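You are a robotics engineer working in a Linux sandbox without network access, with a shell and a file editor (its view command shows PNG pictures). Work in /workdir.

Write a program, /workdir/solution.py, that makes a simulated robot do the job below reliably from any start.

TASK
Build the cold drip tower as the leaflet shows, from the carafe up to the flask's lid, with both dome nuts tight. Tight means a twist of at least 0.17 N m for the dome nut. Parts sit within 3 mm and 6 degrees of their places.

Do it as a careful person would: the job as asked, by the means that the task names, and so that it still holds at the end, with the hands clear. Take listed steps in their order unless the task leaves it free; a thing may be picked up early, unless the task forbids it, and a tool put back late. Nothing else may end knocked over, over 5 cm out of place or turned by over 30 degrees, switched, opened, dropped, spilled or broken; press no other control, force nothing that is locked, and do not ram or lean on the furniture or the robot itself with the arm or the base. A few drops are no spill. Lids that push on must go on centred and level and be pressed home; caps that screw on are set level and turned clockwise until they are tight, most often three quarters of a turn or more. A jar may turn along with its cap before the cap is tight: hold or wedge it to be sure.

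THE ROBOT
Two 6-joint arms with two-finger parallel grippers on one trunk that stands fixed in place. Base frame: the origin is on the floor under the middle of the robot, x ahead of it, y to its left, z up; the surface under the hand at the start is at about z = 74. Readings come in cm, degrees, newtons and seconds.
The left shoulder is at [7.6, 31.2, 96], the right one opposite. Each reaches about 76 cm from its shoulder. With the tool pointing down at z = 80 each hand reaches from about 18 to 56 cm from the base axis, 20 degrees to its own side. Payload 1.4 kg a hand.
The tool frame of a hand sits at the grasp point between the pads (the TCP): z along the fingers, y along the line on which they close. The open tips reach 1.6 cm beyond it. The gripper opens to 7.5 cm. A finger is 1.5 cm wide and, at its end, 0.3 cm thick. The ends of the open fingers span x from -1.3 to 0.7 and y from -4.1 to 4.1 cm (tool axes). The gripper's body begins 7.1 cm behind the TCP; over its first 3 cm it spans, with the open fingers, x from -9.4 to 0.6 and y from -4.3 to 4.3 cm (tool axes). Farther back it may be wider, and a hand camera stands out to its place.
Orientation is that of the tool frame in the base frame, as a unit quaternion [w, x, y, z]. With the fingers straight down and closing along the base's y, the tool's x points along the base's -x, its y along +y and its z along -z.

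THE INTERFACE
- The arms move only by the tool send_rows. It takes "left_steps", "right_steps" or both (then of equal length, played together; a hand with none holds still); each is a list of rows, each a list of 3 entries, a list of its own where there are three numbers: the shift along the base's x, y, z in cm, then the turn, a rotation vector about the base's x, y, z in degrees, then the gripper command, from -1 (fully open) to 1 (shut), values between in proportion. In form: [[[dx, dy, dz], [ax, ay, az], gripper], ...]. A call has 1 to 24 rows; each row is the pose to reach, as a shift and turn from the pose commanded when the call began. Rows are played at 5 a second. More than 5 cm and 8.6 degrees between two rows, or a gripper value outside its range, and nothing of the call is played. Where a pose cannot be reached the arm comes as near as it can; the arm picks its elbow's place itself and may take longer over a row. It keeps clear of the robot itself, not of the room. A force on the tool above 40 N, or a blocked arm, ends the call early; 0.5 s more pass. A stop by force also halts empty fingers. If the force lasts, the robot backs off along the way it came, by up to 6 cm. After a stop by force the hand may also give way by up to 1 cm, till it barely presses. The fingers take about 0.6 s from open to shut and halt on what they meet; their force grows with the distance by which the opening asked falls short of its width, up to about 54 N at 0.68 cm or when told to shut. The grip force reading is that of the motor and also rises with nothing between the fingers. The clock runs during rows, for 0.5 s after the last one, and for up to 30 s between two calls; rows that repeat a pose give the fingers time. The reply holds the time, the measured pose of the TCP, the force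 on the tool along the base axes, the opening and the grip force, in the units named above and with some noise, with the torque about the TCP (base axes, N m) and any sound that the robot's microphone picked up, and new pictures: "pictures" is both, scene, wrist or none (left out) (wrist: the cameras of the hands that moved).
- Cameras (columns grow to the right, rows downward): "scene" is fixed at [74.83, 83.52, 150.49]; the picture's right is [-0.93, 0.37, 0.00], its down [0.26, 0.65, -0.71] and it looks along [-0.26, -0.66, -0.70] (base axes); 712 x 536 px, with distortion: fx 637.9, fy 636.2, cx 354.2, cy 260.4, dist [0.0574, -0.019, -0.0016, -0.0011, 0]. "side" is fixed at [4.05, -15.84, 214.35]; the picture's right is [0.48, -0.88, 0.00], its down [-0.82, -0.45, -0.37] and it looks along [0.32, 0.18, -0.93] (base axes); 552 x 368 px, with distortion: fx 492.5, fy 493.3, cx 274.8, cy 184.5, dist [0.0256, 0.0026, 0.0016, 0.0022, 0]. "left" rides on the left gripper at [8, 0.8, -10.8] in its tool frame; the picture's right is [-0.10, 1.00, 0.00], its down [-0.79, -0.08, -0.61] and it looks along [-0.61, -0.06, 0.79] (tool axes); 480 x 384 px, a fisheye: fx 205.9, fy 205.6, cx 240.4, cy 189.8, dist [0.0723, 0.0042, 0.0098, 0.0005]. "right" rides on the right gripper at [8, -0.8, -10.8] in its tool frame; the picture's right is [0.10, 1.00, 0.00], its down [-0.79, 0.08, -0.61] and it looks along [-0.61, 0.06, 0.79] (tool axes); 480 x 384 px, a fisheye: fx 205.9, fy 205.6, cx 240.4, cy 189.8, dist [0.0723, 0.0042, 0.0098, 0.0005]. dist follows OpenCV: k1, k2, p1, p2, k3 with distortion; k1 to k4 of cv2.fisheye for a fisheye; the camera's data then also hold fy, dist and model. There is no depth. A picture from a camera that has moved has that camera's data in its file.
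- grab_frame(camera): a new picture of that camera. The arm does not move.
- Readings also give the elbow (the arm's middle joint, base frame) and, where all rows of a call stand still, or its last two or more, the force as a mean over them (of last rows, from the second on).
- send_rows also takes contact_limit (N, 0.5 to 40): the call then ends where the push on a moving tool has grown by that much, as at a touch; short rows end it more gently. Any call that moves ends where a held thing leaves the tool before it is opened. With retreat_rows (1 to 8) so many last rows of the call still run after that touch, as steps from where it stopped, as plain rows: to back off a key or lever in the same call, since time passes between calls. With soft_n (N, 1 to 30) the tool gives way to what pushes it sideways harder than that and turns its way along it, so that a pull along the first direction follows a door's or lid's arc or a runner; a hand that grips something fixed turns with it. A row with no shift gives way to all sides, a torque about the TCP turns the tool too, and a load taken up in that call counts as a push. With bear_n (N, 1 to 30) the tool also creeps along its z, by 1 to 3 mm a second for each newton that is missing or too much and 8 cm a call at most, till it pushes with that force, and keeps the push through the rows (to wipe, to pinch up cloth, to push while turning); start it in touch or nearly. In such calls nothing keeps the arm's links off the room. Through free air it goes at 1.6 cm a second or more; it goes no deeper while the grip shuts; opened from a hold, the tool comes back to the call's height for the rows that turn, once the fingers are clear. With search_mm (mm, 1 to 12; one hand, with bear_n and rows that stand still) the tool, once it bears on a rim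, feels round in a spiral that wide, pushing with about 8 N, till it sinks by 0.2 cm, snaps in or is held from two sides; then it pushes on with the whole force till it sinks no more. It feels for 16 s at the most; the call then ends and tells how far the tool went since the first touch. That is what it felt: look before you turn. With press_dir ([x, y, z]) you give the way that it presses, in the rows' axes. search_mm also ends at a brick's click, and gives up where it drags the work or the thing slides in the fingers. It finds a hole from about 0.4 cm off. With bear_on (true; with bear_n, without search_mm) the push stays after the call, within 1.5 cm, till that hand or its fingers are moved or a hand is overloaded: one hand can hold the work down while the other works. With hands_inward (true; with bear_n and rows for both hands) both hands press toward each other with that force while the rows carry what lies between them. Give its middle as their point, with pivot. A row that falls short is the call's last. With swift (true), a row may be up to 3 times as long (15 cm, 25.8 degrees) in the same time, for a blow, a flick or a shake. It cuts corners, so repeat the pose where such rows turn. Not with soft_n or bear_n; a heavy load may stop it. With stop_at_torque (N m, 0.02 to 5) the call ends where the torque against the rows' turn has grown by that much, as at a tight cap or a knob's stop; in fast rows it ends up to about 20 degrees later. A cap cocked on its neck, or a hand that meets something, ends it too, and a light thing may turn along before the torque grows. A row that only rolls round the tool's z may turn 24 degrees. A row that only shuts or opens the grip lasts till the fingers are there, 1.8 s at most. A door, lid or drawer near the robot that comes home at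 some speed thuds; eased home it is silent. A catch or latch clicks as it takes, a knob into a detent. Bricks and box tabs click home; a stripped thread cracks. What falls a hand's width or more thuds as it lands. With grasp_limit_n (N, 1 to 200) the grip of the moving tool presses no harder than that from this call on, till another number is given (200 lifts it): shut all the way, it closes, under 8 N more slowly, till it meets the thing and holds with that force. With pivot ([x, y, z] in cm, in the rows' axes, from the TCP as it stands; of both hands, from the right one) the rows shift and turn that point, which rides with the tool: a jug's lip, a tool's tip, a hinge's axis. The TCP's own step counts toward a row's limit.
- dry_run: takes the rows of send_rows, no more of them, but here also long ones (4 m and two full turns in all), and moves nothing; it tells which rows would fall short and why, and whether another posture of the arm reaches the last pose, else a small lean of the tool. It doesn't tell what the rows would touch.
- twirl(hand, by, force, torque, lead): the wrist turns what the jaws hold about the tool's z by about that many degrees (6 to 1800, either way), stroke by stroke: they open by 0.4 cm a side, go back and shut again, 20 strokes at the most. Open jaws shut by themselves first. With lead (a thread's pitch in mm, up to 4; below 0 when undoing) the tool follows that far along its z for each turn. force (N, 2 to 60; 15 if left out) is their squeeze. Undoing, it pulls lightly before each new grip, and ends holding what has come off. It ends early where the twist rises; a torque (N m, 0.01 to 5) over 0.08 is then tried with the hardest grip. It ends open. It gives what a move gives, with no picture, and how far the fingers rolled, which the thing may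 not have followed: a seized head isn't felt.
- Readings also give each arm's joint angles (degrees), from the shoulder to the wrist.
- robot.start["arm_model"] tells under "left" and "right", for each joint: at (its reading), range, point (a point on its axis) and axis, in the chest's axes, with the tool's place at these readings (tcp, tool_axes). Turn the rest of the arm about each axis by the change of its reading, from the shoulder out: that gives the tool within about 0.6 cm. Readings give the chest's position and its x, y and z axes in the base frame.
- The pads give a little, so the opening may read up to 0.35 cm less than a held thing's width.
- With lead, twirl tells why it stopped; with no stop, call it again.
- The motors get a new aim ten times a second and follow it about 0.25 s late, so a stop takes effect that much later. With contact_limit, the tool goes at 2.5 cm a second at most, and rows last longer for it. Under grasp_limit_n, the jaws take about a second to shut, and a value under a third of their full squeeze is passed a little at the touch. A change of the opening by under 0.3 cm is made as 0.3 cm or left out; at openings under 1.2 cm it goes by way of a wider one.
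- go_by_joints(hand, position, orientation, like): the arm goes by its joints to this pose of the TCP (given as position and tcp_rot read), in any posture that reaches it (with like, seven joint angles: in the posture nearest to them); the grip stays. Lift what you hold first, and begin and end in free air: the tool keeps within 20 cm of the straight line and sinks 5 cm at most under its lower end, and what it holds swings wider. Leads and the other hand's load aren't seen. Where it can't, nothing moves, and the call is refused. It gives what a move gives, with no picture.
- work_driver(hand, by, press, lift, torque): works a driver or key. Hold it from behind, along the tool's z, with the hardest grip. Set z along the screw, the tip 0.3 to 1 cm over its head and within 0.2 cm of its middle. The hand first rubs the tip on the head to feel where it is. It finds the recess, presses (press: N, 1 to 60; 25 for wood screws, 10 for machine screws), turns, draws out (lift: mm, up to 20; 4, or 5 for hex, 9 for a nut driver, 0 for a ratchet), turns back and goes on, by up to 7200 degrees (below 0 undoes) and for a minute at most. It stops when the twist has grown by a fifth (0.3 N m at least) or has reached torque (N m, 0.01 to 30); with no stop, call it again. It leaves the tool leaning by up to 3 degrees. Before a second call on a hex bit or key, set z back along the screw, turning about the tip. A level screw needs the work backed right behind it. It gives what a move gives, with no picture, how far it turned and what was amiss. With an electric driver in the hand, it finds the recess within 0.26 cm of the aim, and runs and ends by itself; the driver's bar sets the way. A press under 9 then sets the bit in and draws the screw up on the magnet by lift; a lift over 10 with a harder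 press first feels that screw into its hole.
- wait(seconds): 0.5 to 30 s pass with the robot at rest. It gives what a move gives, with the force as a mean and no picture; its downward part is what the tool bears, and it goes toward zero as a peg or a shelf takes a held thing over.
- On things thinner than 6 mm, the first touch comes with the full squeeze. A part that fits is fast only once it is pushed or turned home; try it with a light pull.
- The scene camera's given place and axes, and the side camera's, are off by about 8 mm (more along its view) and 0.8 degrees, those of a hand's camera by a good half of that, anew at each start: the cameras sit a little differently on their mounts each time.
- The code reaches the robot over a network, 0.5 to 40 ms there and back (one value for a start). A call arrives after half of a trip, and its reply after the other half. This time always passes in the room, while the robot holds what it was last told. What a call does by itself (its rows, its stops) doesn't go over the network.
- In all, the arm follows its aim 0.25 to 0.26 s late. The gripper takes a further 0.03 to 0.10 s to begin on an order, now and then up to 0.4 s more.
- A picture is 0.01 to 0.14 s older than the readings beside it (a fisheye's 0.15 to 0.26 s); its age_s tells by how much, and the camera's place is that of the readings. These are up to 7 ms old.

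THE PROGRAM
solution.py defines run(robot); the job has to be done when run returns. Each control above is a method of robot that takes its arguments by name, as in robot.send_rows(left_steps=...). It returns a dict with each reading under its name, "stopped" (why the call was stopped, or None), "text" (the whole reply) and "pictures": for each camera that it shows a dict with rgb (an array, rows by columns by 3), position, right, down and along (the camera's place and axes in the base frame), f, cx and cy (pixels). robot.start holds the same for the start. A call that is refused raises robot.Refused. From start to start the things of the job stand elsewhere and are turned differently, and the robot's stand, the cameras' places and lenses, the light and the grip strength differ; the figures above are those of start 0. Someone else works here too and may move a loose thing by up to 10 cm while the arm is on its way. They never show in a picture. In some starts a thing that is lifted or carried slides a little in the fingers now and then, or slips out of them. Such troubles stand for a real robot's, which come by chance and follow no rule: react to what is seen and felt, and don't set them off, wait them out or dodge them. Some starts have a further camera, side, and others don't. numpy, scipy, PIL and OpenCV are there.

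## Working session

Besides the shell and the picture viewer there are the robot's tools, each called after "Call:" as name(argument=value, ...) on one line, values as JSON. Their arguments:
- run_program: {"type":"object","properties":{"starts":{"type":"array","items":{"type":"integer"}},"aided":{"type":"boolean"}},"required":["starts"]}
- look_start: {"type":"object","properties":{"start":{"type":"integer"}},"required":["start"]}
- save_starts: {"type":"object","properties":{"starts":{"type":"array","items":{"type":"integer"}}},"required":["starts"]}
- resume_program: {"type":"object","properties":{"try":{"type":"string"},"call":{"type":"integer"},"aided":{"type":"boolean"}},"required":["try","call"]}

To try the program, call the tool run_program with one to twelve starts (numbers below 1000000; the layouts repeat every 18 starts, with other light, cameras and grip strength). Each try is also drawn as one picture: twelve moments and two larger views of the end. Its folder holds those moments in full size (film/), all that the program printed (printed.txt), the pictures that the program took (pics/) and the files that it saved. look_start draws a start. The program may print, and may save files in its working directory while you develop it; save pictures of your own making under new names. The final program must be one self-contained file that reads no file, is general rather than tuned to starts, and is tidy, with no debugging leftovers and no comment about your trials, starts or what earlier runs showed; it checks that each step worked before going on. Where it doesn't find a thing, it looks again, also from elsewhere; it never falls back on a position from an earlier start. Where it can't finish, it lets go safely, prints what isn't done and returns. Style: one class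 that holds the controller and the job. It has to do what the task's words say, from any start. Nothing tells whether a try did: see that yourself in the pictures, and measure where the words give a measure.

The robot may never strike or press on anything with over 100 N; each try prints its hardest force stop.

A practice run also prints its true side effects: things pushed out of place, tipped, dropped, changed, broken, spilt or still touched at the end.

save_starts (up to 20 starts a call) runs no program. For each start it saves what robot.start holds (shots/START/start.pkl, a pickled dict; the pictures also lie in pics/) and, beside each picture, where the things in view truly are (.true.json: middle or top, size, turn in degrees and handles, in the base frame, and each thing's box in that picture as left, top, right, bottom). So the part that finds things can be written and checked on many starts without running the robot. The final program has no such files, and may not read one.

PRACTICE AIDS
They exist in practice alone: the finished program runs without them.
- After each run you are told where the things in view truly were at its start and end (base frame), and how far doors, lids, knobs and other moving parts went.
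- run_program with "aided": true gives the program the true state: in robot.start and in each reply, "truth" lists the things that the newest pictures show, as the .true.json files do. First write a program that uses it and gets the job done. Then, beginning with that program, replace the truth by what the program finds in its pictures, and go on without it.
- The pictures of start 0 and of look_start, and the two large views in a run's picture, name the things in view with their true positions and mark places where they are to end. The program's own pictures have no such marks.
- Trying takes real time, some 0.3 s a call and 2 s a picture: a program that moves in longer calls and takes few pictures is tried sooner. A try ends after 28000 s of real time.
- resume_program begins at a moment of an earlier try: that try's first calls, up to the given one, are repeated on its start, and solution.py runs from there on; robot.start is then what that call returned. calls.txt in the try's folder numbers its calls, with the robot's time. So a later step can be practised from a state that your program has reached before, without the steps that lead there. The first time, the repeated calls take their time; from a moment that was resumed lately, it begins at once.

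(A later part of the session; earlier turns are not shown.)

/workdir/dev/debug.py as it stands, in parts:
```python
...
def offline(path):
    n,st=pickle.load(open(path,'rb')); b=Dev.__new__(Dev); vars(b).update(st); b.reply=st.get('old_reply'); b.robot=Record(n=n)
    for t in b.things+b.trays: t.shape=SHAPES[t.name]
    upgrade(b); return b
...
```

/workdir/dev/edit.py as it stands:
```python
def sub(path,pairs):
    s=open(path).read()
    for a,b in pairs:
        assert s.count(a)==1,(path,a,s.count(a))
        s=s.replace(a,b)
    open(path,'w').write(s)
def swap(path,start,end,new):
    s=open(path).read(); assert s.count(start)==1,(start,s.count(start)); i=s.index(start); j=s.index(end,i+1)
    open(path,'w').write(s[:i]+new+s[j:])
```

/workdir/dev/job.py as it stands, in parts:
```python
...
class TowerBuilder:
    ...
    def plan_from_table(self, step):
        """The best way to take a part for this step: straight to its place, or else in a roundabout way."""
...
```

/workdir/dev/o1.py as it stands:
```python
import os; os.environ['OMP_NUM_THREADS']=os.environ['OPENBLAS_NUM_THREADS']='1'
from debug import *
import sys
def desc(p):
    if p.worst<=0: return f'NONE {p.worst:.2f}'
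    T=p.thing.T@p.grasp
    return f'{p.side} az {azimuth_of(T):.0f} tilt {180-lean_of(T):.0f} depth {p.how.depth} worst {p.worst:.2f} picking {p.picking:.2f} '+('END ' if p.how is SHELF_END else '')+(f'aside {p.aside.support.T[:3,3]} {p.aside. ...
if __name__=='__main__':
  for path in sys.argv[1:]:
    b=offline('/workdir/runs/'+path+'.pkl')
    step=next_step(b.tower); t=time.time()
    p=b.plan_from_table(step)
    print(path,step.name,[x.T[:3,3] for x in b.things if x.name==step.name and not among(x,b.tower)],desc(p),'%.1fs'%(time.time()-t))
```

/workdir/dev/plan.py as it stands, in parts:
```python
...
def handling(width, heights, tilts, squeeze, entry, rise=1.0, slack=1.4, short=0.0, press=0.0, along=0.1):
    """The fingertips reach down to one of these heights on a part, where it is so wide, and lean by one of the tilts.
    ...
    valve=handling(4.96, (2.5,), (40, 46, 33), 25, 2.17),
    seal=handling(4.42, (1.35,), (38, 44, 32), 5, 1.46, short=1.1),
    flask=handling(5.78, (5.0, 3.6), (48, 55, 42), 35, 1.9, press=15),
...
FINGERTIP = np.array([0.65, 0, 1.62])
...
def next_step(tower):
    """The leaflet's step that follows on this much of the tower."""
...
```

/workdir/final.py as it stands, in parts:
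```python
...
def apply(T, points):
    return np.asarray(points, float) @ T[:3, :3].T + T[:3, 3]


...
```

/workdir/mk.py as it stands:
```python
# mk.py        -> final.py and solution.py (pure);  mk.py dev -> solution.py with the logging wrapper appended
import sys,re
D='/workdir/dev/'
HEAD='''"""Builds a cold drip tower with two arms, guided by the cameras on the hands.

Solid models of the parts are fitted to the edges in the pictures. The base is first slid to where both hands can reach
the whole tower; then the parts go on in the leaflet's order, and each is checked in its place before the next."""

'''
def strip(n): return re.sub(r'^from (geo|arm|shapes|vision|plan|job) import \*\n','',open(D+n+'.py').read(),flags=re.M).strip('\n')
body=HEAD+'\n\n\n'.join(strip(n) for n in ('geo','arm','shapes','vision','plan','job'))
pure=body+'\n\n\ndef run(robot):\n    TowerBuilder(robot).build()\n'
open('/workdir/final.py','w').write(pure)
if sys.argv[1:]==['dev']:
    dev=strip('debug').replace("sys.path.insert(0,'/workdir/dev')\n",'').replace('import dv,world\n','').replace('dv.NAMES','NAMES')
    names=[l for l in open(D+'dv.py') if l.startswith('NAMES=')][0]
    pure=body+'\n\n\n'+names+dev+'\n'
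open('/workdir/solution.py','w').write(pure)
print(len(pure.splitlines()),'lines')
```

```bash
cd /workdir; sed -n 1,175p dev/plan.py
```

```text
from geo import *
from arm import *
from shapes import *

# ---------------------------------------------------------------- clearances and routes

# The room that each solid of a hand (tips, shanks, roots, body, camera), the arm and a held thing need for close work.
ROOM_NEEDED = np.array([0.15, 0.15, 0.35, 0.35, 0.6, 0.6, 0.7, 0.7, 0.9, 0.9, 0.9, 1.2, 0.5])
MARGIN_NEEDED = 3.0
WRIST_BEND = 82.0
ROUTE_GAP, TIGHT_GAP, EDGE_GAP = 2.5, 1.4, 5.0
STAND_FRONT = 17.5
ROBOT = [box((-40, STAND_FRONT), (-45, 45), (0, 87))] + [box((-6, 11), (y - 6, y + 6), (0, 104)) for y in (-30, 30)]


def tray_frame(tray):
    """A tray's pose with x pointing away from the robot."""
    return pose(yaw(wrap(heading(tray.T[:3, 1]), 90)), tray.T[:3, 3])


def room_round(tray):
    """The robot's stand and shoulders, and the leaflet and the wall that border on the right-hand tray."""
    leaflet = [(x - 0.085 * y, y, z) for x, z in ((22, 0), (32, 40), (50, 0), (50, 40)) for y in (-35, 23)]
    wall = itertools.product((-80, 80), (-60, -25), (-74, 120))
    return ROBOT + [hull(apply(tray_frame(tray), leaflet)), hull(apply(tray_frame(tray), list(wall)))]


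def ridges_of(trays, holders):
    """Balls along the trays' rims, along the ribs of the right-hand one on which the shelves lie, and round the pegs and cups."""
    points = [np.zeros((0, 3))]
    for tray in trays:
        corners = np.array([[1, 1, 1], [-1, 1, 1], [-1, -1, 1], [1, -1, 1]]) * (tray.shape.outer.corners.max(0) - 0.3)
        points += [apply(tray.T, np.linspace(corners[k - 1], corners[k], 40)) for k in range(4)]
    for tray, x, y in itertools.product(trays[1:], RIB_PAIRS, (-RIB_SPAN, RIB_SPAN)):
        points.append(apply(tray_frame(tray), np.linspace([x - 2.7, y, RIB_TOP - 0.3], [x + 2.7, y, RIB_TOP - 0.3], 9)))
    balls = [solid_balls(HOLDERS[name]) + [*home[:3, 3], 0] for name, home in holders]
    return np.vstack(balls + [np.pad(np.vstack(points), ((0, 0), (0, 1)), constant_values=0.3)])


def balls_of(things, swell=0.0):
    return np.vstack([np.zeros((0, 4))] + [np.c_[apply(t.T, t.shape.balls[:, :3]), t.shape.balls[:, 3] + swell] for t in things])


def arm_balls(side, T, gap):
    """Balls that stand for an arm and its hand as the other arm's obstacle."""
    hand = hand_shape(side, round(gap))
    points = np.vstack([hand.corners, hand.balls[::5, :3]])
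    balls = [np.c_[apply(T, points), np.full(len(points), 2.5)]]
    joints = posture(side, T)
    if joints is not None:
        centres, radii = link_balls(joints)
        balls.append(np.c_[centres, radii + 2.5])
    return np.vstack(balls)


def depth_in(planes, points):
    """About how far each point lies outside a convex solid, or outside each of a stack of them."""
    return (planes[..., :3] @ points.T + planes[..., 3:]).max(-2)


def read_posture(side, T, scene):
    """The posture that the joints read when the tool is truly at T."""
    return posture(side, T) and posture(side, twisted(T, -error_rates(side, T) @ scene.errors[side]))


def clearances(side, T, gap, scene, load=None):
    """How far each solid of the hand, the arm and the load are from all obstacles, and the joints from their limits."""
    balls, room = scene.balls, scene.room
    joints = read_posture(side, T, scene)
    gaps = np.full(len(ROOM_NEEDED), 9.0)
    if joints is None or joints.margin < 0:
        return -gaps, -90.0
    hand = hand_shape(side, round(gap, 1))
    local = apply(inverse(T), balls[:, :3])
    near = (np.abs(local - hand.middle) < np.array([13, 10, 13]) + balls[:, 3:]).all(1)
    if near.any():
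        gaps[:-2] = (depth_in(hand.planes, local[near]) - balls[near, 3]).min(1)
    corners = apply(T, hand.corners)
    centres, radii = link_balls(joints)
    free = np.min([corners[:, 2] - TABLE - TRAY_FLOOR] + [depth_in(solid.planes, corners) for solid in room], 0)
    np.minimum.at(gaps, hand.owners, free)
    gaps[-2] = min([(depth_in(solid.planes, centres[2:]) - radii[2:]).min() for solid in room] + [9.0])
    if len(balls):
        gaps[-2] = min(gaps[-2], ((cdist(centres, balls[:, :3]) - balls[:, 3]).min(1) - radii).min())
    if load is not None:
        outer, corners = load.shape.outer, apply(T @ load.grip, load.shape.outer.corners)
        gaps[-1] = min([corners[:, 2].min() - TABLE - TRAY_FLOOR] + [depth_in(solid.planes, corners).min() for solid in room])
        if len(balls):
            gaps[-1] = min(gaps[-1], (depth_in(outer.planes, apply(inverse(load.grip), local)) - balls[:, 3]).min())
    return gaps, joints.margin


def ease(side, stations, scene):
    """How comfortable the worst of these (pose, finger gap) pairs is: 1 will just do, 3 is plenty."""
    worst = 3.0
    for T, gap in stations:
        gaps, margin = clearances(side, T, gap, scene)
        worst = min(worst, (gaps / ROOM_NEEDED).min(), margin / MARGIN_NEEDED)
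        if worst < 0:
            break
    return worst


def hands_apart(*hands):
    """The same for two hands, each a (side, pose, finger gap), that come close to each other."""
    worst = 3.0
    for (side, T, gap), (other, B, width) in (hands, hands[::-1]):
        points = apply(inverse(T) @ B, hand_shape(other, round(width, 1)).balls[:, :3])
        gaps = depth_in(hand_shape(side, round(gap, 1)).planes, points).min(1)
        worst = min(worst, (gaps / ROOM_NEEDED[:-2]).min() / 2)
    return worst


def pose_distance(A, B):
    return norm(A[:3, 3] - B[:3, 3]) + 8 * norm(A[:3, :3] - B[:3, :3])


def way_out(T, room_at, needed):
    """The nearest pose in the open that a straight move up or back reaches from T, or T itself."""
    gap, margin = room_at(T)
    back, ways = -toward(azimuth_of(T)), []
    for direction in (UP, unit(2 * UP + back), unit(UP + back), unit(UP + 3 * back), back):
        for distance in np.arange(0, 20, 0.75):
            here, free = room_at(shifted(T, distance * direction))
            if here < min(gap - 0.15, 1.0) or free < min(margin - 0.5, MARGIN_NEEDED):
                break
            if here >= needed + 0.2:
                ways.append(distance * direction)
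                break
    return shifted(T, min(ways, key=norm, default=0))


def find_route(start, goal, room_at, needed, random, inset_at):
    """Poses that lead from the start to the goal in straight legs; room_at gives a pose's clearance and joint margin.

    inset_at tells how far a load is within the table's edges; the route takes it no farther out than it has to."""
    ends = [(T, *room_at(T)) for T in (start, goal)]
    least = min(EDGE_GAP, inset_at(start), inset_at(goal))

    def fits(T):
        gap, margin = room_at(T)
        return (gap >= min([needed] + [g - 0.15 + 0.25 * max(norm(T[:3, 3] - E[:3, 3]) - 1, 0) for E, g, _ in ends])
                and margin >= min([MARGIN_NEEDED] + [m - 0.5 for _, _, m in ends if m > 0]))

    def free(A, B):
        steps = steps_between(A, B, 1.5, 5)[:-1]
        return all(fits(T) for T in steps[2::5] + steps)

    if free(start, goal):
        return [goal]
    trees, routes = ([[start]], [[goal]]), []
    whole = twist_between(start, goal)
    for attempt in range(1200):
        T = twisted(start, whole * np.clip(random.uniform(-0.4, 1.4), 0, 1))
        spread = random.uniform(0.2, 1 + attempt / 200)
        step = random.standard_normal(5) * [7, 7, 6, 18, 12] * spread
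        T = pose(yaw(step[3]) @ T[:3, :3] @ turn([0, step[4], 0]), T[:3, 3] + step[:3] + spread * np.array([-2, 0, 4]))
        if inset_at(T) < least - (attempt / 200) ** 2 or not fits(T):
            continue
        joined = []
        for tree in trees:
            nearest = sorted(tree, key=lambda branch: pose_distance(branch[-1], T))[:2]
            joined.append(next((branch + [T] for branch in tree[:1] + nearest if free(branch[-1], T)), None))
            tree += [joined[-1]] if joined[-1] else []
        if all(joined):
            path, route = joined[0] + joined[1][-2::-1], []
            while len(path) > 1:
                path = path[next(k for k in range(len(path) - 1, 0, -1) if k == 1 or free(path[0], path[k])):]
                route.append(path[0])
            routes.append(route)
            if len(routes) > 3 or attempt > 300:
                break
    return min(routes, key=lambda route: sum(map(pose_distance, [start] + route, route)), default=None)
```

```bash
cd /workdir/dev; cp plan.py plan_067.py; cp job.py job_067.py; python3 - <<'E'
from edit import sub
sub('plan.py',[("seal=handling(4.42, (1.35,), (38, 44, 32), 5, 1.46, short=1.1),","seal=handling(4.42, (0.8, 1.1, 1.35), (38, 44, 32), 5, 1.46, short=1.1),")])
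E
cat > o5.py <<'E'
from o1 import *
import glob
for path in sorted(glob.glob('/workdir/runs/067_start*/state_12.pkl'))+sorted(glob.glob('/workdir/runs/064_start*/state_12.pkl')):
    b=offline(path); step=next_step(b.tower); t=time.time()
    p=b.plan_from_table(step)
    print(path[14:26],step.name,desc(p),'h %.2f'%apply(p.grasp,FINGERTIP)[2] if p.worst>0 else '','%.1fs'%(time.time()-t),flush=True)
E
python3 o5.py; sed -n 345,425p plan.py
```

```text
067_start228 seal left az 78 tilt 38 depth None worst 2.22 picking 2.22  h 0.80 0.3s
067_start229 seal left az 21 tilt 38 depth None worst 2.66 picking 2.93  h 0.80 0.1s
067_start230 seal left az 109 tilt 38 depth None worst 2.26 picking 2.26  h 0.80 0.2s
067_start231 seal left az 108 tilt 38 depth None worst 1.83 picking 1.83  h 0.80 0.3s
067_start232 seal left az 93 tilt 32 depth None worst 1.14 picking 1.14  h 0.80 0.2s
067_start233 seal left az 0 tilt 38 depth None worst 2.67 picking 2.99  h 0.80 0.1s
067_start234 seal left az 23 tilt 39 depth None worst 2.68 picking 2.94  h 0.80 0.1s
067_start235 seal left az 47 tilt 38 depth None worst 2.52 picking 2.75  h 0.80 0.2s
067_start236 seal left az 88 tilt 37 depth None worst 1.04 picking 1.04  h 0.80 0.2s
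067_start237 seal left az 10 tilt 38 depth None worst 2.58 picking 2.98  h 0.80 0.1s
067_start239 seal left az 115 tilt 37 depth None worst 2.21 picking 2.21  h 0.80 0.3s
064_start216 seal left az 23 tilt 38 depth None worst 2.87 picking 2.96  h 0.80 0.1s
064_start217 seal left az 41 tilt 38 depth None worst 2.65 picking 2.75  h 0.80 0.2s
064_start218 seal left az 94 tilt 38 depth None worst 1.09 picking 1.09  h 0.80 0.2s
064_start219 seal left az 11 tilt 39 depth None worst 2.65 picking 2.96  h 0.80 0.1s
064_start221 seal left az 120 tilt 38 depth None worst 2.16 picking 2.16  h 0.80 0.3s
064_start222 seal left az 21 tilt 39 depth None worst 2.47 picking 2.94  h 0.80 0.1s
064_start223 seal left az 12 tilt 38 depth None worst 2.72 picking 2.96  h 0.80 0.1s
064_start224 seal left az 88 tilt 37 depth None worst 2.32 picking 2.32  h 0.80 0.2s
064_start225 seal left az 93 tilt 38 depth None worst 2.39 picking 2.39  h 0.80 0.2s
064_start226 seal left az 19 tilt 39 depth None worst 2.71 picking 2.96  h 0.80 0.1s
064_start227 seal left az 12 tilt 39 depth None worst 2.65 picking 2.99  h 0.80 0.1s


def best_pose(side, candidates, stations_of, scene):
    """The most comfortable of these tool poses, with a liking for those that point away from the shoulder."""
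    best = -9.0, None
    aside = [abs(wrap(azimuth_of(T) - heading(T[:3, 3] - SHOULDERS[side]))) / 90 + abs(T[2, 1]) for T in candidates]
    for k in np.argsort(aside):
        if aside[k] < 1.2 and 3 - aside[k] > best[0]:
            score = ease(side, stations_of(candidates[k]), scene)
            score -= aside[k] * np.clip(score - 1, 0.1, 1)
            best = max(best, (score, candidates[k]), key=lambda pair: pair[0])
    return best


def seat_pose(side, thing, how, grip, step, scene):
    """The best pose of the tool that puts a thing, which it holds at this grip, in its place."""
    candidates = [place_of(step) @ spin @ inverse(grip) for spin in (SPINS if thing.shape.round else SPINS[::24])]
    return best_pose(side, candidates, lambda T: seat_stations(thing, how, T, step), scene)


def grasps_on(thing, hows, sides, scene):
    """The ways in which these hands can take a thing where it lies, the best first."""
    options = []
    for how, side in itertools.product(hows, sides):
        across = max(abs(heading(thing.T[:3, 3] - SHOULDERS[side])) - 40, 0) / 50
        for (rank, tilt), (level, height) in itertools.product(enumerate(how.tilts), enumerate(how.heights)):
            grasps = [thing.T @ spin @ grasp_frame(how, height, tilt) for spin in (SPINS[::24] if how is SHELF_END else SPINS)]
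            for choice in [grasps] if thing.shape.round else [[T] for T in grasps]:
                picking, T = best_pose(side, choice, lambda T: pick_stations(thing, how, T), scene)
                if picking > 0:
                    options.append(Record(thing=thing, how=how, side=side, grasp=inverse(thing.T) @ T,
                                          picking=min(picking, trust(how, height, tilt)), dislike=0.1 * rank + 0.4 * level + across))
    return sorted(options, key=lambda option: option.dislike - min(option.picking, 2))


def plan_transfer(options, step, scene):
    """The one of these grasps that best suits both the thing where it lies and its place."""
    best = Record(score=-9.0, worst=-9.0)
    for option in options:
        if min(option.picking, 2) - option.dislike > best.score:
            seating, _ = seat_pose(option.side, option.thing, option.how, inverse(option.grasp), step, scene)
            worst = min(option.picking, seating)
            score = min(worst, 2) + 0.1 * max(option.picking, seating) - 0.3 - option.dislike * np.clip(worst, 0.2, 1)
            if score > best.score:
                best = Record(score=score, worst=worst, aside=None, meeting=None, **vars(option))
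    return best


def known_table(trays):
    """The corners of what is table for certain: no nearer than the trays, and no farther out."""
    corners = np.vstack([apply(tray.T, tray.shape.outer.corners) for tray in trays])
    return corners[:, :2].min(0), np.array([np.inf, corners[:, 1].max()])


def inset(points, table):
    """How far all these points keep within the edges of the known table."""
    return min((points[..., :2] - table[0]).min(), (table[1] - points[..., :2]).min())


def spots_for(thing, others, trays, holders):
    """Free places, some way apart, where a part can stand for a while, the handiest first."""
    points = balls_of(others)[:, :3]
    if thing.name in ('valve', 'flask'):
        return [home for name, home in holders if name == thing.name]
    if thing.name == 'shelf':
        spots = [tray_frame(trays[1]) @ pose(yaw(90 + angle), [x, 0, RIB_TOP]) for x in RIB_PAIRS for angle in (0, 12, -12, 24, -24)]
    else:
        points, table, spots = np.vstack([points, ridges_of(trays, holders)[:, :3]]), known_table(trays), []
        for cell in table_cells((24, -44), (66, 54), 1.5):
            on_tray = min(beyond(tray, cell) for tray in trays) < 0
            if on_tray or inset(thing.shape.outer.corners + cell - [2, 0, 0], table) > 0:
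                spots.append(pose(None, cell + on_tray * TRAY_FLOOR * UP))
    gaps = [beyond(body(thing.name, T), points).min() for T in spots]
    costs = [norm((T[:2, 3] - [42, 0]) * [1, 0.3]) - 2 * min(gap, 5) for T, gap in zip(spots, gaps)]
    chosen = []
    for k in np.argsort(costs, kind='stable'):
        if gaps[k] > 1.5 and all(thing.name == 'shelf' or pose_distance(spots[k], T) > 3.5 for T in chosen):
            chosen.append(spots[k])
    return chosen
```

```bash
cd /workdir
python3 mk.py; wc solution.py; python3 - <<'E'
import ast,re
src=open('/workdir/solution.py').read()
print([ (i+1,len(l)) for i,l in enumerate(src.splitlines()) if len(l)>140])
tree=ast.parse(src)
names=set()
for n in tree.body:
    if isinstance(n,(ast.FunctionDef,ast.ClassDef)):
        names.add(n.name)
        if isinstance(n,ast.ClassDef):
            for m in n.body:
                if isinstance(m,ast.FunctionDef): names.add(m.name)
    elif isinstance(n,ast.Assign):
        for t in n.targets:
            for x in ast.walk(t):
                if isinstance(x,ast.Name): names.add(x.id)
    elif isinstance(n,(ast.Import,ast.ImportFrom)):
        for a in n.names: names.add((a.asname or a.name).split('.')[0])
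print([n for n in sorted(names) if len(re.findall(r'\b'+n+r'\b',src))<2])
print([n.name for n in tree.body if isinstance(n,ast.ClassDef)])
import builtins
loads={x.id for x in ast.walk(tree) if isinstance(x,ast.Name) and isinstance(x.ctx,ast.Load)}
stores={x.id for x in ast.walk(tree) if isinstance(x,ast.Name) and isinstance(x.ctx,ast.Store)}|{a.arg for x in ast.walk(tree) if isinstance(x,ast.arguments) for a in x.args+x.kwonlyargs+[b for b in (x.vararg,x.kwarg) if b]}|{x.name for x in ast.walk(tree) if isinstance(x,(ast.FunctionDef,ast.ExceptHandler)) and x.name}|names
print('undefined',[n for n in loads if n not in stores and not hasattr(builtins,n)])
print('unused stores',[n for n in stores if n not in loads and n not in names and n!='_'])
print([l for l in src.splitlines() if 'print(' in l or 'open(' in l])
E
sed -n 1,60p solution.py
```

```text
2765 lines
  2765  18089 147860 solution.py
[(1315, 141)]
['__init__', 'run']
['TowerBuilder']
undefined []
unused stores []
["                print('Setback:', trouble)", "                print(f'Withdrawing the {side} hand:', trouble)", "            print('All steps are done, but ' + ' and '.join(faults) + '.' if faults else 'The tower is built.')", "            print(f'Stopped: {trouble}. Not done:', ', '.join(name for name, *_ in LEAFLET[max(len(self.tower) - 1, 0):]))"]
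"""Builds a cold drip tower with two arms, guided by the cameras on the hands.

Solid models of the parts are fitted to the edges in the pictures. The base is first slid to where both hands can reach
the whole tower; then the parts go on in the leaflet's order, and each is checked in its place before the next."""

import itertools
from functools import lru_cache
from types import SimpleNamespace as Record

import cv2
import numpy as np
from scipy.spatial import ConvexHull
from scipy.spatial.distance import cdist
from scipy.spatial.transform import Rotation

# ---------------------------------------------------------------- poses (cm, degrees)

UP = np.array([0.0, 0.0, 1.0])


def varied(record, **changes):
    return Record(**{**vars(record), **changes})


def unit(v):
    v = np.asarray(v, float)
    return v / (np.sqrt((v * v).sum(-1, keepdims=True)) + 1e-12)


def norm(v):
    return float(np.linalg.norm(v))


def wrap(angle, period=360.0):
    return (angle + period / 2) % period - period / 2


def turn(rotvec):
    return cv2.Rodrigues(np.radians(np.asarray(rotvec, float)))[0]


def turn_of(matrix):
    return np.degrees(Rotation.from_matrix(matrix).as_rotvec())


def yaw(angle):
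    return turn([0, 0, angle])


def heading(v):
    return float(np.degrees(np.arctan2(v[1], v[0])))


def toward(angle):
    return np.array([np.cos(np.radians(angle)), np.sin(np.radians(angle)), 0.0])


def pose(rotation=None, position=(0, 0, 0)):
    T = np.eye(4)
    if rotation is not None:
```

```bash
cd /workdir; sed -n 1,560p dev/job.py
```

```text
from geo import *
from arm import *
from shapes import *
from vision import *
from plan import *

# ---------------------------------------------------------------- the job

SAG = 0.2
SLIDE_LEAD = np.array([2, 2, 0, 0, 0, 9])
NUT_TORQUE = 0.17

# Each arm's errors: six joint offsets, a constant twist, and a twist that wanders as the arm moves.
ARM_ERRORS = {'left': slice(0, 18), 'right': slice(18, 36)}
WANDER = np.array([0.14, 0.14, 0.14, 0.45, 0.45, 0.45])
ARM_SPREAD = np.concatenate([[0.5, 0.4, 0.4, 2.2, 1.6, 2.8], [0.25, 0.35, 0.45, 0.7, 0.7, 0.7], WANDER])
CLEAR_SHARE, SURE_SHARE, FOUND_SHARE, ABSENT_SHARE, SLIP_SHARE = 0.8, 0.66, 0.55, 0.42, 0.12
FIND_QUALITY, TRAY_QUALITY = 0.58, 0.48
SLIP = np.diag([0.4, 0.4, 0.4, 6, 6, 4]) ** 2

# The loose parts on each tray; those that look alike are told apart together.
LAID_OUT = {'left': [['flask', 'beaker', 'carafe'], ['dish', 'collar', 'filter'], ['seal'], ['lid']],
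            'right': [['shelf', 'shelf'], ['spacer', 'spacer', 'valve', 'nut', 'nut']]}
KIT = LAID_OUT['right'] + LAID_OUT['left']
FRAME = ('base', 'shelf')

# Where both hands look from at first: ahead, aside, turned outward, leaned.
LOOKOUTS = ((33, 23, -12, 22), (26, 26, -5, 10), (36, 28, 10, 30), (38, 18, -20, 35))

# How steeply and from how far a camera looks down on a spot, and how high its hand keeps over the table.
OVERVIEW = Record(dips=(56, 48, 63, 40, 70), distances=(37, 43, 50, 57), height=18)
CLOSE_UP = Record(dips=(42, 50, 58, 66), distances=(27, 32, 38, 46, 55), height=13)
TOWER_VIEW = Record(dips=(36, 26, 16, 46), distances=(26, 31, 36), height=13)
SIDE_VIEW = Record(dips=(24, 32, 40), distances=(31, 36), height=13)

# Where a hand waits: ahead, aside, up, turned outward, leaned.
RESTS = ((32, 28, 104, 10, 25), (29, 42, 104, 25, 25), (36, 36, 116, 10, 48))


def spread_of(across, height, lean, spin=0.0):
    return np.diag(np.array([across, across, height, lean, lean, spin]) ** 2)


def spread_for(thing, across, height, lean, spin=0.0):
    """The same with the lean and the spin taken about a thing's own axes; a round one's spin is of no account."""
    R = np.eye(6)
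    R[3:, 3:] = thing.T[:3, :3]
    return R @ spread_of(across, height, lean, 0 if thing.shape.round else spin) @ R.T


def aloft(thing):
    return thing.T[2, 3] > TABLE + 6


def wandering(side):
    return np.arange(ARM_ERRORS[side].stop - 6, ARM_ERRORS[side].stop)


def both_ways(R):
    return np.kron(np.eye(2), R)


class TowerBuilder:
    """Builds the cold drip tower. A Kalman filter over the arms' errors and the things' poses joins all that the hand
    cameras see; every move is planned round the things as the filter has them."""

    def __init__(self, robot):
        self.robot = robot
        self.reply = robot.start
        self.random = np.random.default_rng(1)
        self.command = {side: self.reading(side) for side in SIDES}
        self.fingers = {side: -1.0 for side in SIDES}
        self.errors = np.zeros(36)
        self.P = np.diag(np.tile(ARM_SPREAD, 2) ** 2)
        self.mount = {}
        self.cast = {side: np.zeros(2) for side in SIDES}
        self.things, self.trays, self.tower, self.holders, self.refuted, self.touched = [], [], [], [], [], set()
        self.room, self.ridges = ROBOT, ridges_of([], [])
        self.lift, self.spare, self.sounds = 1.0, 1.0, ''

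    # ------------------------------------------------------------ what is where

    def reading(self, side):
        w, x, y, z = self.reply[side + '_tcp_rot']
        return pose(Rotation.from_quat([x, y, z, w]).as_matrix(), self.reply[side + '_position'])

    def gap(self, side):
        return float(np.clip(self.reply[side + '_finger_gap'], 0, OPEN))

    def arm_rate(self, side, T):
        """How the filter's errors twist the true tool away from a reading T."""
        H = np.zeros((6, len(self.P)))
        H[:, ARM_ERRORS[side]] = error_rates(side, T)
        return H

    def tool(self, side):
        T = self.reading(side)
        return twisted(T, self.arm_rate(side, T)[:, :36] @ self.errors)

    def aim(self, side, goal):
        """The reading at which the tool is truly at the goal."""
        T = goal
        for _ in range(2):
            T = twisted(goal, -self.arm_rate(side, T)[:, :36] @ self.errors)
        return T

    def tool_rate(self, side, point):
        T = self.reading(side)
        return lever(point - T[:3, 3]) @ self.arm_rate(side, T)

    def thing_rate(self, thing):
        H = np.zeros((6, len(self.P)))
        H[:, thing.slot] = np.eye(6)
        if thing.holder:
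            H = both_ways(self.tool(thing.holder)[:3, :3]) @ H + self.tool_rate(thing.holder, thing.T[:3, 3])
        return H

    def held(self, side):
        return next((thing for thing in self.things if thing.holder == side), None)

    def follow_hands(self):
        for thing in self.things:
            if thing.holder:
                thing.T = self.tool(thing.holder) @ thing.grip

    def admit(self, thing, spread):
        size = len(self.P)
        thing.slot = slice(size, size + 6)
        self.P = np.pad(self.P, (0, 6))
        self.P[thing.slot, thing.slot] = spread
        (self.trays if thing.name == 'tray' else self.things).append(thing)

    def loosen(self, thing, spread):
        """Allows for a thing having moved by itself."""
        R = both_ways(self.tool(thing.holder)[:3, :3].T if thing.holder else np.eye(3))
        self.P[thing.slot, thing.slot] += R @ spread @ R.T

    def loosen_tower(self, across, spin):
        H = np.zeros((len(self.P), 6))
        for thing in self.tower:
            H[thing.slot] = lever(thing.T[:3, 3] - self.tower[0].T[:3, 3])
        self.P += H @ spread_of(across, 0, 0, spin) @ H.T

    def hand_over(self, thing, side):
        """From now on the thing rides with this hand, or with none."""
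        H = self.thing_rate(thing)
        if side:
            H = both_ways(self.tool(side)[:3, :3].T) @ (H - self.tool_rate(side, thing.T[:3, 3]))
        F = np.eye(len(self.P))
        F[thing.slot] = H
        self.P = F @ self.P @ F.T
        thing.holder, thing.grip = side, inverse(self.tool(side)) @ thing.T if side else None

    def correct(self, H, information, evidence):
        PH = self.P @ H.T
        gain = PH @ np.linalg.inv(np.eye(len(H)) + information @ H @ PH)
        change = gain @ evidence
        self.P -= gain @ information @ PH.T
        self.P = (self.P + self.P.T) / 2
        self.errors += change[:36]
        for thing in self.things + self.trays:
            if thing.holder:
                thing.grip = twisted(thing.grip, change[thing.slot])
            else:
                thing.T = twisted(thing.T, change[thing.slot])
        self.follow_hands()

    def loosen_arm(self, side, spread):
        self.P[wandering(side), wandering(side)] += spread ** 2

    def wander(self, side, before):
        twist = twist_between(before, self.reading(side))
        if norm(twist[:3]) + norm(twist[3:]) / 3 < 0.03:
            return
        keep = np.exp(-norm(twist[:3]) / 20 - norm(twist[3:]) / 60) * np.repeat([0.9, 0.97], 3)
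        index = wandering(side)
        self.errors[index] *= keep
        self.P[index] *= keep[:, None]
        self.P[:, index] *= keep
        self.P[index, index] += WANDER ** 2 * (1 - keep ** 2)

    # ------------------------------------------------------------ looking

    def view(self, side):
        reply = self.robot.grab_frame(camera=side)
        picture = reply['pictures'][side]
        self.sounds += str(reply.get('heard', ''))
        self.mount.setdefault(side, inverse(self.reading(side)) @ camera_pose(picture))
        view = make_view(picture, self.tool(side) @ self.mount[side], self.cast[side])
        view.side = side
        return view

    def hand(self, side):
        return Record(T=self.tool(side), shape=hand_shape(side, round(self.gap(side), 1)))

    def blockers(self, thing):
        return [other for other in self.things if other is not thing] + [self.hand(side) for side in SIDES]

    def squash(self, thing):
        """The rubber seal gets narrower between the fingers."""
        if thing.name != 'seal' or not thing.holder:
            return np.eye(4)
        across = thing.grip[1, :3]
        return pose(np.eye(3) - max(1 - (self.gap(thing.holder) + 0.1) / thing.how.width, 0) * np.outer(across, across))

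    def slipped(self, view, thing, window):
        """The best fit of a held thing that may have slid down in the fingers and tipped about the line on which they close."""
        tool = self.tool(thing.holder)
        poses = [raised(about(apply(tool, FINGERTIP), angle * tool[:3, 1]) @ thing.T, -drop)
                 for angle, drop in itertools.product((0,) if thing.name == 'nut' else (0, 12, -12, 24, -24, -36), (0, 0.5, 1.0))]
        if thing.shape.round:
            above = thing.shape.height - apply(inverse(thing.grip), FINGERTIP)[2]
            poses += [thing.T @ pose(None, -drop * UP) for drop in np.arange(1.75, above, 0.75)]
        if thing.how.inside:
            poses += [thing.T @ pose(yaw(angle)) for angle in (-24, -16, -8, 8, 16, 24)]
            poses += [shifted(thing.T, toward(angle) - 0.5 * UP) for angle in range(0, 360, 60)]
        fits = [fit_thing(view, body(thing.name, T), window, self.blockers(thing), self.squash(thing)) for T in poses]
        return max(filter(None, fits), key=lambda fit: fit.share * fit.count ** 0.15, default=None)

    def sight(self, view, thing, window=None, absent=ABSENT_SHARE, seen_at=None):
        """Fits a thing to a picture and takes in the result. True if it is there, False if not, None if out of sight."""
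        if any(within(thing, other) for other in self.things):
            return None
        H = self.thing_rate(thing) - self.tool_rate(view.side, thing.T[:3, 3])
        expected = H @ self.P @ H.T
        leeway = spread_for(thing, 0.12, 0.1, 5 / thing.shape.size, 5 / thing.shape.size)
        start = thing if seen_at is None else body(thing.name, seen_at)
        result = fit_thing(view, start, expected + leeway if window is None else window, self.blockers(thing), self.squash(thing))
        if thing.holder == view.side and result and result.share < 1 - SLIP_SHARE:
            other = self.slipped(view, thing, expected + SLIP / 3)
            if other and other.share > max(result.share + SLIP_SHARE, SURE_SHARE, result.share * result.count / other.count):
                thing.T, thing.grip = other.T, inverse(self.tool(view.side)) @ other.T
                self.loosen(thing, SLIP)
                H = self.thing_rate(thing) - self.tool_rate(view.side, thing.T[:3, 3])
                expected = H @ self.P @ H.T
                result = fit_thing(view, thing, leeway, self.blockers(thing), self.squash(thing))
        thing.share = result.share if result else 0.0
        if thing.share < FOUND_SHARE:
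            return False if result and result.count > 30 and result.share < absent else None
        if thing.holder and result.share < SURE_SHARE and pose_distance(thing.T, result.T) > 0.8:
            return None
        ray = middle_of(thing) - view.eye[:3, 3]
        noise = spread_of(0.001 * norm(ray), 0.001 * norm(ray), 1.5 / thing.shape.size, 1.5 / thing.shape.size)
        noise[:3, :3] += np.outer(ray, ray) * 0.004 ** 2
        soften = np.linalg.inv(np.eye(6) + result.information @ noise)
        information = soften @ result.information
        evidence = soften @ result.evidence + information @ twist_between(thing.T, start.T)
        gains = [evidence @ S @ np.linalg.solve(np.eye(6) + information @ S, evidence) for S in (expected, expected + 9 * leeway)]
        if window is None and gains[1] - gains[0] > 20:
            if result.share < SURE_SHARE:
                return None
            if among(thing, self.tower[:1]):
                self.loosen_tower(0.2, 1)
                self.loosen_arm(view.side, WANDER)
            else:
                self.loosen(thing, 4 * leeway)
        self.correct(H, information, evidence)
        view.eye = self.tool(view.side) @ self.mount[view.side]
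        return True

    def relocate(self, view, landmarks):
        """Catches a hand that has strayed farther than the filter allows for, by the outlines of these things taken together."""
        origin = pose(None, self.tool(view.side)[:3, 3])
        outline = joined([carried(inverse(origin) @ thing.T, seen_outline(view, thing, self.blockers(thing), 4.5)) for thing in landmarks])
        near = outline and fit(view, origin, np.diag(WANDER ** 2), lambda T: outline)
        if near and near.count > 40 and near.share < CLEAR_SHARE:
            far = fit(view, origin, np.diag((3.5 * WANDER) ** 2), lambda T: outline)
            if far and far.share > max(near.share + 0.1, SURE_SHARE):
                stray = twist_between(far.T, origin)
                self.errors[wandering(view.side)] += stray
                self.loosen_arm(view.side, np.hypot(WANDER, stray / 2))
                self.follow_hands()
                view.eye = self.tool(view.side) @ self.mount[view.side]

    def look(self, side, *things, without=None):
        """Takes a picture, finds the camera's place from the things round it, and notes whether these things are seen."""
        view = self.view(side)

        def prominence(thing):
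            ray = middle_of(thing) - view.eye[:3, 3]
            return min(thing.shape.size, 7) / max(norm(ray), 12) * (unit(ray) @ view.eye[:3, 2] > 0.45)

        landmarks = [t for t in self.things if not t.holder and not among(t, (*things, without)) and prominence(t) > 0.09]
        landmarks = sorted(landmarks, key=prominence, reverse=True)[:4]
        self.relocate(view, landmarks)
        for thing in landmarks:
            seen = self.sight(view, thing)
            thing.doubted = thing.doubted if seen is None else not seen
        view.seen = [self.sight(view, thing) for thing in things]
        return view

    def missing(self, names):
        """Those of these names, each as often as it is listed, for which no thing is known."""
        known = [thing.name for thing in self.things]
        return [name for k, name in enumerate(names) if names[:k + 1].count(name) > known.count(name)]

    def floor_under(self, name, points):
        """The height of the table, the tray or the base on which a thing of this name would stand at these points."""
        heights = np.full(points.shape[:-1], TABLE)
        for thing in self.trays + self.tower[:1] if name not in ('tray', 'base') else []:
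            heights = np.where(beyond(thing, points) < 0, TABLE + (TRAY_FLOOR if thing.name == 'tray' else BASE_TOP), heights)
        return heights

    def standing(self, thing, rest, tumbled):
        """Sets a thing down on what lies under it, and gives how well that fixes its pose."""
        if thing.name == 'shelf':
            return spread_of(3, 0.8, 9, 10)
        floor = float(self.floor_under(thing.name, middle_of(thing)))
        thing.T = pose(turn(swing(thing.T[:3, :3] @ rest[2, :3], UP)) @ thing.T[:3, :3], [*thing.T[:2, 3], floor + rest[2, 3]])
< truncated lines 310-318 >
...ing.shape.outer.corners), key=lambda corner: corner[2])
        depth = float(self.floor_under(thing.name, lowest)) - lowest[2]
        if 0.1 < depth < 1:
            information = np.diag([0, 0, 1000.0, 0, 0, 0])
            self.correct(self.thing_rate(thing), information, depth * information[2])

    def camera_doubt(self, view, point):
        """How far from standing on the table a thing at this point may seem, for all that is known of the camera's pose."""
        ray, M = point - view.eye[:3, 3], np.diag([0.0, 0, 0, 1, 1, 0])
        M[:3, 2] = ray / min(ray[2], -0.3 * norm(ray))
        H = M @ self.tool_rate(view.side, point)
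        return H @ self.P @ H.T

    def candidates(self, view, name, centre, reach, tumbled):
        """The places round a point of the table where a picture may show a thing of this name, the best first.

        A part that no hand has touched counts as upright unless a fallen one fits the place far better. Stray brass parts
        have to fit better than others, since the edges of the wood mimic them."""
        blockers, size, options = self.blockers(None), SHAPES[name].size, []
        step = 0.55 if size < 8 else 1.0 if name != 'tray' else 1.5
        spread = (0.8, 0.6, 8, 4) if name == 'shelf' else (0.33, 0.3, 5) if tumbled else (0.6 * step, 0.2, 1.5, 4)
        cells = table_cells(centre[:2] - reach, centre[:2] + reach, step)
        cells[:, 2] = self.floor_under(name, cells)
        free = [depth_in(solid.planes, cells + UP) > 0 for solid in self.room]
        if size < 8:
            free += [np.linalg.norm((cells - middle_of(thing))[:, :2], axis=1) > thing.shape.radius
                     for thing in self.things if thing.shape.round]
            free += [cells[:, 0] > known_table(self.trays)[0][0] + 2]
        rests = all_rests(name) if tumbled else upright_rests(name)
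        starts = scan(view, name, rests, cells[np.all(free, 0)], step, covered(view, blockers))
        pegs = [home for kind, home in self.holders if kind == name == 'spacer' and norm((home[:3, 3] - centre)[:2]) < reach
                and all(norm(thing.T[:3, 3] - home[:3, 3]) > 3.5 for thing in self.spares(name))]
        for T, rest in starts + [(T, shifted(T, -peg[:3, 3])) for peg in pegs for T in perches(peg)]:
            near = spread_for(body(name, T), *spread)
            window = near + self.camera_doubt(view, T[:3, 3])
            result = fit_thing(view, body(name, T), window, blockers)
            if result is not None and result.share > ABSENT_SHARE:
                result = fit_thing(view, body(name, result.T), window / 2, blockers)
            if result is not None and result.count > 12 + size:
                thing = body(name, result.T)
                quality = result.share * (0.4 + 0.6 * result.tint) * result.count / (result.count + 2) - 0.03 * fallen(thing)
                quality -= tumbled * (0.008 * max(abs(lean_of(thing.T) - lean_of(rest)) - 8, 0) + 0.08 * (name in ('nut', 'spacer')))
                quality -= 0.1 * any(name == other.name and alike(thing, other) for other in self.refuted)
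                if not any(overlap(thing, other) for other in self.things):
                    options.append(Record(thing=thing, quality=quality, extent=result.extent, rest=rest, window=near / 4))
        upright = [a for a in options if not fallen(a.thing) and name not in self.touched and a.quality > FIND_QUALITY]
        options = [b for b in options
                   if not (fallen(b.thing) and any(overlap(a.thing, b.thing) and a.quality > b.quality - 0.15 for a in upright))]
        return sorted(options, key=lambda option: -option.quality)

    def find(self, view, names, centre, reach, least=FIND_QUALITY, tumbled=False):
        """Searches a picture for things of these names, and admits the set of them that explains it best."""
        options = {name: [option for option in self.candidates(view, name, centre, reach, tumbled) if option.quality > least]
                   for name in set(names)}
        eye = view.eye
        clashes = {(id(a), id(b)) for a, b in itertools.product(sum(options.values(), []), repeat=2)
                   if overlap(a.thing, b.thing) or hidden(eye[:3, 3], middle_of(a.thing)[None], [b.thing])[0]}

        def worth(chosen):
            return sum((option.quality - least) * option.extent ** 0.4 for option in chosen)

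        choices = [[]]
        for name in names:
            choices += [chosen + [a] for chosen in choices for a in options[name]
                        if not any({(id(a), id(b)), (id(b), id(a))} & clashes for b in chosen)]
            choices = sorted(choices, key=worth)[-2000:]
        for option in choices[-1]:
            thing = option.thing
            thing.T = seen_at = view.eye @ inverse(eye) @ thing.T
            self.admit(thing, self.standing(thing, option.rest, tumbled))
            if not self.sight(view, thing, option.window, seen_at=seen_at):
                self.forget(thing)
            thing.doubted = tumbled or option.quality < SURE_SHARE and thing.shape.size < 15

    def take_stock(self, view, centre, reach, groups, **options):
        """Forgets the loose parts that a picture shows to have left their places, and searches it for all that are missing.

        Where one of several that look alike is missing, those of the others that are not beyond doubt are told apart anew."""
        unsure = []
        for thing in [thing for thing in self.things if not thing.holder and not among(thing, self.tower)]:
            seen = self.sight(view, thing, absent=FOUND_SHARE) if norm(thing.T[:2, 3] - centre[:2]) < reach else None
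            unsure += [thing] * bool(seen and (thing.doubted or thing.share < CLEAR_SHARE or not self.holders))
            if seen is False:
                self.forget(thing)
        for group in filter(self.missing, groups):
            for thing in unsure:
                if thing.name in group and len(set(group)) > 1 and np.abs(thing.T[:2, 3] - centre[:2]).max() < reach - 3:
                    self.forget(thing)
            self.find(view, self.missing(group), centre, reach, **options)

    def forget(self, thing):
        self.things, self.trays = ([other for other in kept if other is not thing] for kept in (self.things, self.trays))

    # ------------------------------------------------------------ moving

    def take(self, reply):
        before = {side: self.reading(side) for side in SIDES}
        self.reply = {**self.reply, **reply}
        self.sounds += str(reply.get('heard', ''))
        for side in SIDES:
            self.wander(side, before[side])
        self.follow_hands()

    def lag(self, side):
        return twist_between(self.reading(side), self.command[side])

    def play(self, paths, **options):
        """Sends each hand along its commanded poses. Tells why it was cut short, if it was."""
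        count = max(map(len, paths.values()))
        for first in range(0, count, 24):
            rows, lags = {}, {side: self.lag(side) for side in paths}
            for side, path in paths.items():
                chunk = (path + path[-1:] * count)[first:min(first + 24, count)]
                twists = [twist_between(self.command[side], T).tolist() for T in chunk]
                rows[side + '_steps'] = [[twist[:3], twist[3:], self.fingers[side]] for twist in twists]
                self.command[side] = chunk[-1]
            reply = self.robot.send_rows(**rows, **options)
            self.take(reply)
            cut = reply['stopped'] or next((key for key in reply if 'out of reach' in key), None)
            self.spare = np.clip(self.spare + (1 if cut and not reply['stopped'] else -0.2), 1, 4)
            if cut:
                for side in paths:
                    self.command[side] = twisted(self.reading(side), lags[side] * (not reply['stopped']))
                return cut
        return None

    def drive(self, paths, **options):
        cut = self.play(paths, **options)
        if cut:
            raise RuntimeError(cut)

    def follow(self, side, rows):
        """Takes a hand along these commanded poses, as nearly as its joints allow, and comes to rest."""
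        rows = steps_through([self.command[side]] + [reachable(side, T, self.spare) for T in rows], 4.9, 8.5)
        self.drive({side: rows + rows[-1:]})

    def glide(self, side, goals, strides):
        """Moves through true poses of the tool in straight legs."""
        self.follow(side, eased_steps([self.command[side]] + [self.aim(side, T) for T in goals], strides))

    def approach(self, side, goal, lead=None, stride=0.8):
        """Goes to a true pose nearby. The command keeps its present lead over the soft joints, or takes this one."""
        target = twisted(self.aim(side, goal), self.lag(side) if lead is None else lead)
        self.follow(side, steps_between(self.command[side], target, stride, 3))

    def settle(self, side, goal, across, height):
        for _ in range(3):
            miss = twist_between(self.tool(side), goal)
            if norm(miss[:2]) > across or abs(miss[2]) > height or norm(miss[3:]) > 1.5:
                self.approach(side, goal)

    def wiggle(self, side, goal, lead, push, radius):
        """Bears down at a pose with this force and circles round it."""
        centre = twisted(self.aim(side, goal), lead + give(side, goal, -push * UP))
        swell = radius * np.array([0, 0.6, 1, 1, 1, 1, 1, 1, 0.8, 0.6, 0.3, 0])
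        circle = [shifted(centre, r * toward(70 * k)) for k, r in enumerate(swell)]
        self.follow(side, steps_between(self.command[side], centre, 0.5, 3) + circle)

    def set_fingers(self, side, gap, **options):
        self.fingers[side] = float(np.clip(1 - 2 * gap / OPEN, -1, 1))
        self.play({side: [self.command[side]]}, **options)

    def scene(self, *balls):
        errors = {side: self.errors[ARM_ERRORS[side]] for side in SIDES}
        return Record(balls=np.vstack([self.ridges, *balls]), room=self.room, table=known_table(self.trays), errors=errors)

    def obstacles(self, side, *ignored):
        """All that this hand must keep off; without a side, the arms are left out."""
        balls = balls_of([t for t in self.things if not among(t, ignored) and not (side and t.holder == side)])
        return self.scene(balls, *[arm_balls(other, self.tool(other), self.gap(other)) for other in SIDES if side and other != side])

    def go(self, side, goal, gap, needed, stop_outside=False):
        """Takes the hand, and what it holds, to a pose by a route with this much room, if there is one; an empty hand takes
        this gap on the way. Into and out of narrow places it goes straight and slowly; it may stop before the last of them."""
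        scene, load = self.obstacles(side), self.held(side)
        gaps = {self.gap(side), self.gap(side) if gap is None else gap}

        def room_at(T, widths=gaps):
            found = [clearances(side, T, width, scene, load) for width in widths]
            return min(room.min() for room, _ in found), found[0][1]

        def inset_at(T):
            return inset((T @ load.grip)[:3, 3], scene.table) if load else np.inf

        start = self.tool(side)
        first, last = way_out(start, lambda T: room_at(T, [self.gap(side)]), needed), way_out(goal, room_at, needed)
        route = find_route(first, last, room_at, needed, self.random, inset_at)
        if route is None:
            return False
        legs = [(T, 2.2 if needed < ROUTE_GAP else 3.6 if load else 4.8) for T in route]
        legs += [(goal, 2.2)] * (pose_distance(last, goal) > 0 and not stop_outside)
        if pose_distance(start, first) > 0 and gap is not None:
            self.glide(side, [first], 2.2)
        elif pose_distance(start, first) > 0:
            legs.insert(0, (first, 2.2))
        if gap is not None:
            self.fingers[side] = 1 - 2 * gap / OPEN
        self.glide(side, *zip(*legs))
        return True

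    def travel(self, side, goal, gap=None, stop_outside=False):
        """Goes to a pose with right of way: where no roomy route leads there, the other hand withdraws."""
        if not self.go(side, goal, gap, ROUTE_GAP, stop_outside):
            self.rest(OTHER[side], self.scene(arm_balls(side, goal, OPEN), self.obstacles(OTHER[side]).balls))
            if not any(self.go(side, goal, gap, needed, stop_outside) for needed in (ROUTE_GAP, TIGHT_GAP)):
                raise RuntimeError(f'the {side} hand finds no free way')

    def rest(self, side, scene):
        """Takes a hand back to its own side, well away from what is in the scene."""
        places = [pose(tool_axes(azimuth * OUTWARD[side], tilt), [x, y * OUTWARD[side], z]) for x, y, z, azimuth, tilt in RESTS]
        places.sort(key=lambda T: -min(clearances(side, T, self.gap(side), scene)[0].min(), 2 * ROUTE_GAP))
        if not any(self.go(side, T, None, needed) for T, needed in itertools.product(places[:2], (ROUTE_GAP, TIGHT_GAP))):
            raise RuntimeError(f'the {side} hand finds no way back')

    def clear_of(self, side, T, scene):
        gaps, margin = clearances(side, T, self.gap(side), scene)
        return gaps.min() > ROUTE_GAP and margin > 2 * MARGIN_NEEDED

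    def make_way(self, side, poses):
        """Takes the other hand out of the way of these poses."""
        scene = self.scene(*[arm_balls(side, T, OPEN) for T in poses])
        if clearances(OTHER[side], self.tool(OTHER[side]), self.gap(OTHER[side]), scene)[0].min() < ROUTE_GAP:
            self.rest(OTHER[side], scene)

    def viewpoint(self, side, spot, swerve, dip, distance, aside=0):
        """The pose from which a camera sees a spot past its fingers, looking so far round from the arm's line and down."""
        bearing = heading(spot - SHOULDERS[side]) + swerve
        axes = tool_axes(bearing + aside, 73 - 0.93 * dip)
        eye = spot - distance * unit(toward(bearing) - np.tan(np.radians(dip)) * UP)
        return pose(axes, eye - axes @ self.mount[side][:3, 3])

    def survey_from(self, side, spot, swerve, how=OVERVIEW, thing=None):
        """Looks down on a part of the table, or a thing there, from above all that may stand there and past the robot's stand."""
        side = OTHER[side] if self.held(side) else side
        scene, others = self.obstacles(None), [other for other in self.things if thing and other is not thing]
        ways = itertools.product((0, 15, -15, 30, -30), how.dips, how.distances)
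        poses = [self.viewpoint(side, spot, swerve + more, dip, distance) for more, dip, distance in ways]
        for T in sorted(poses, key=lambda T: hidden(apply(T, self.mount[side][:3, 3]), spot[None], others)[0]):
            if T[2, 3] > TABLE + how.height and (T @ self.mount[side])[0, 3] > STAND_FRONT - 2.5 and self.clear_of(side, T, scene):
                self.make_way(side, [T])
                self.travel(side, T, OPEN)
                return self.look(side, without=thing)
        return None
```

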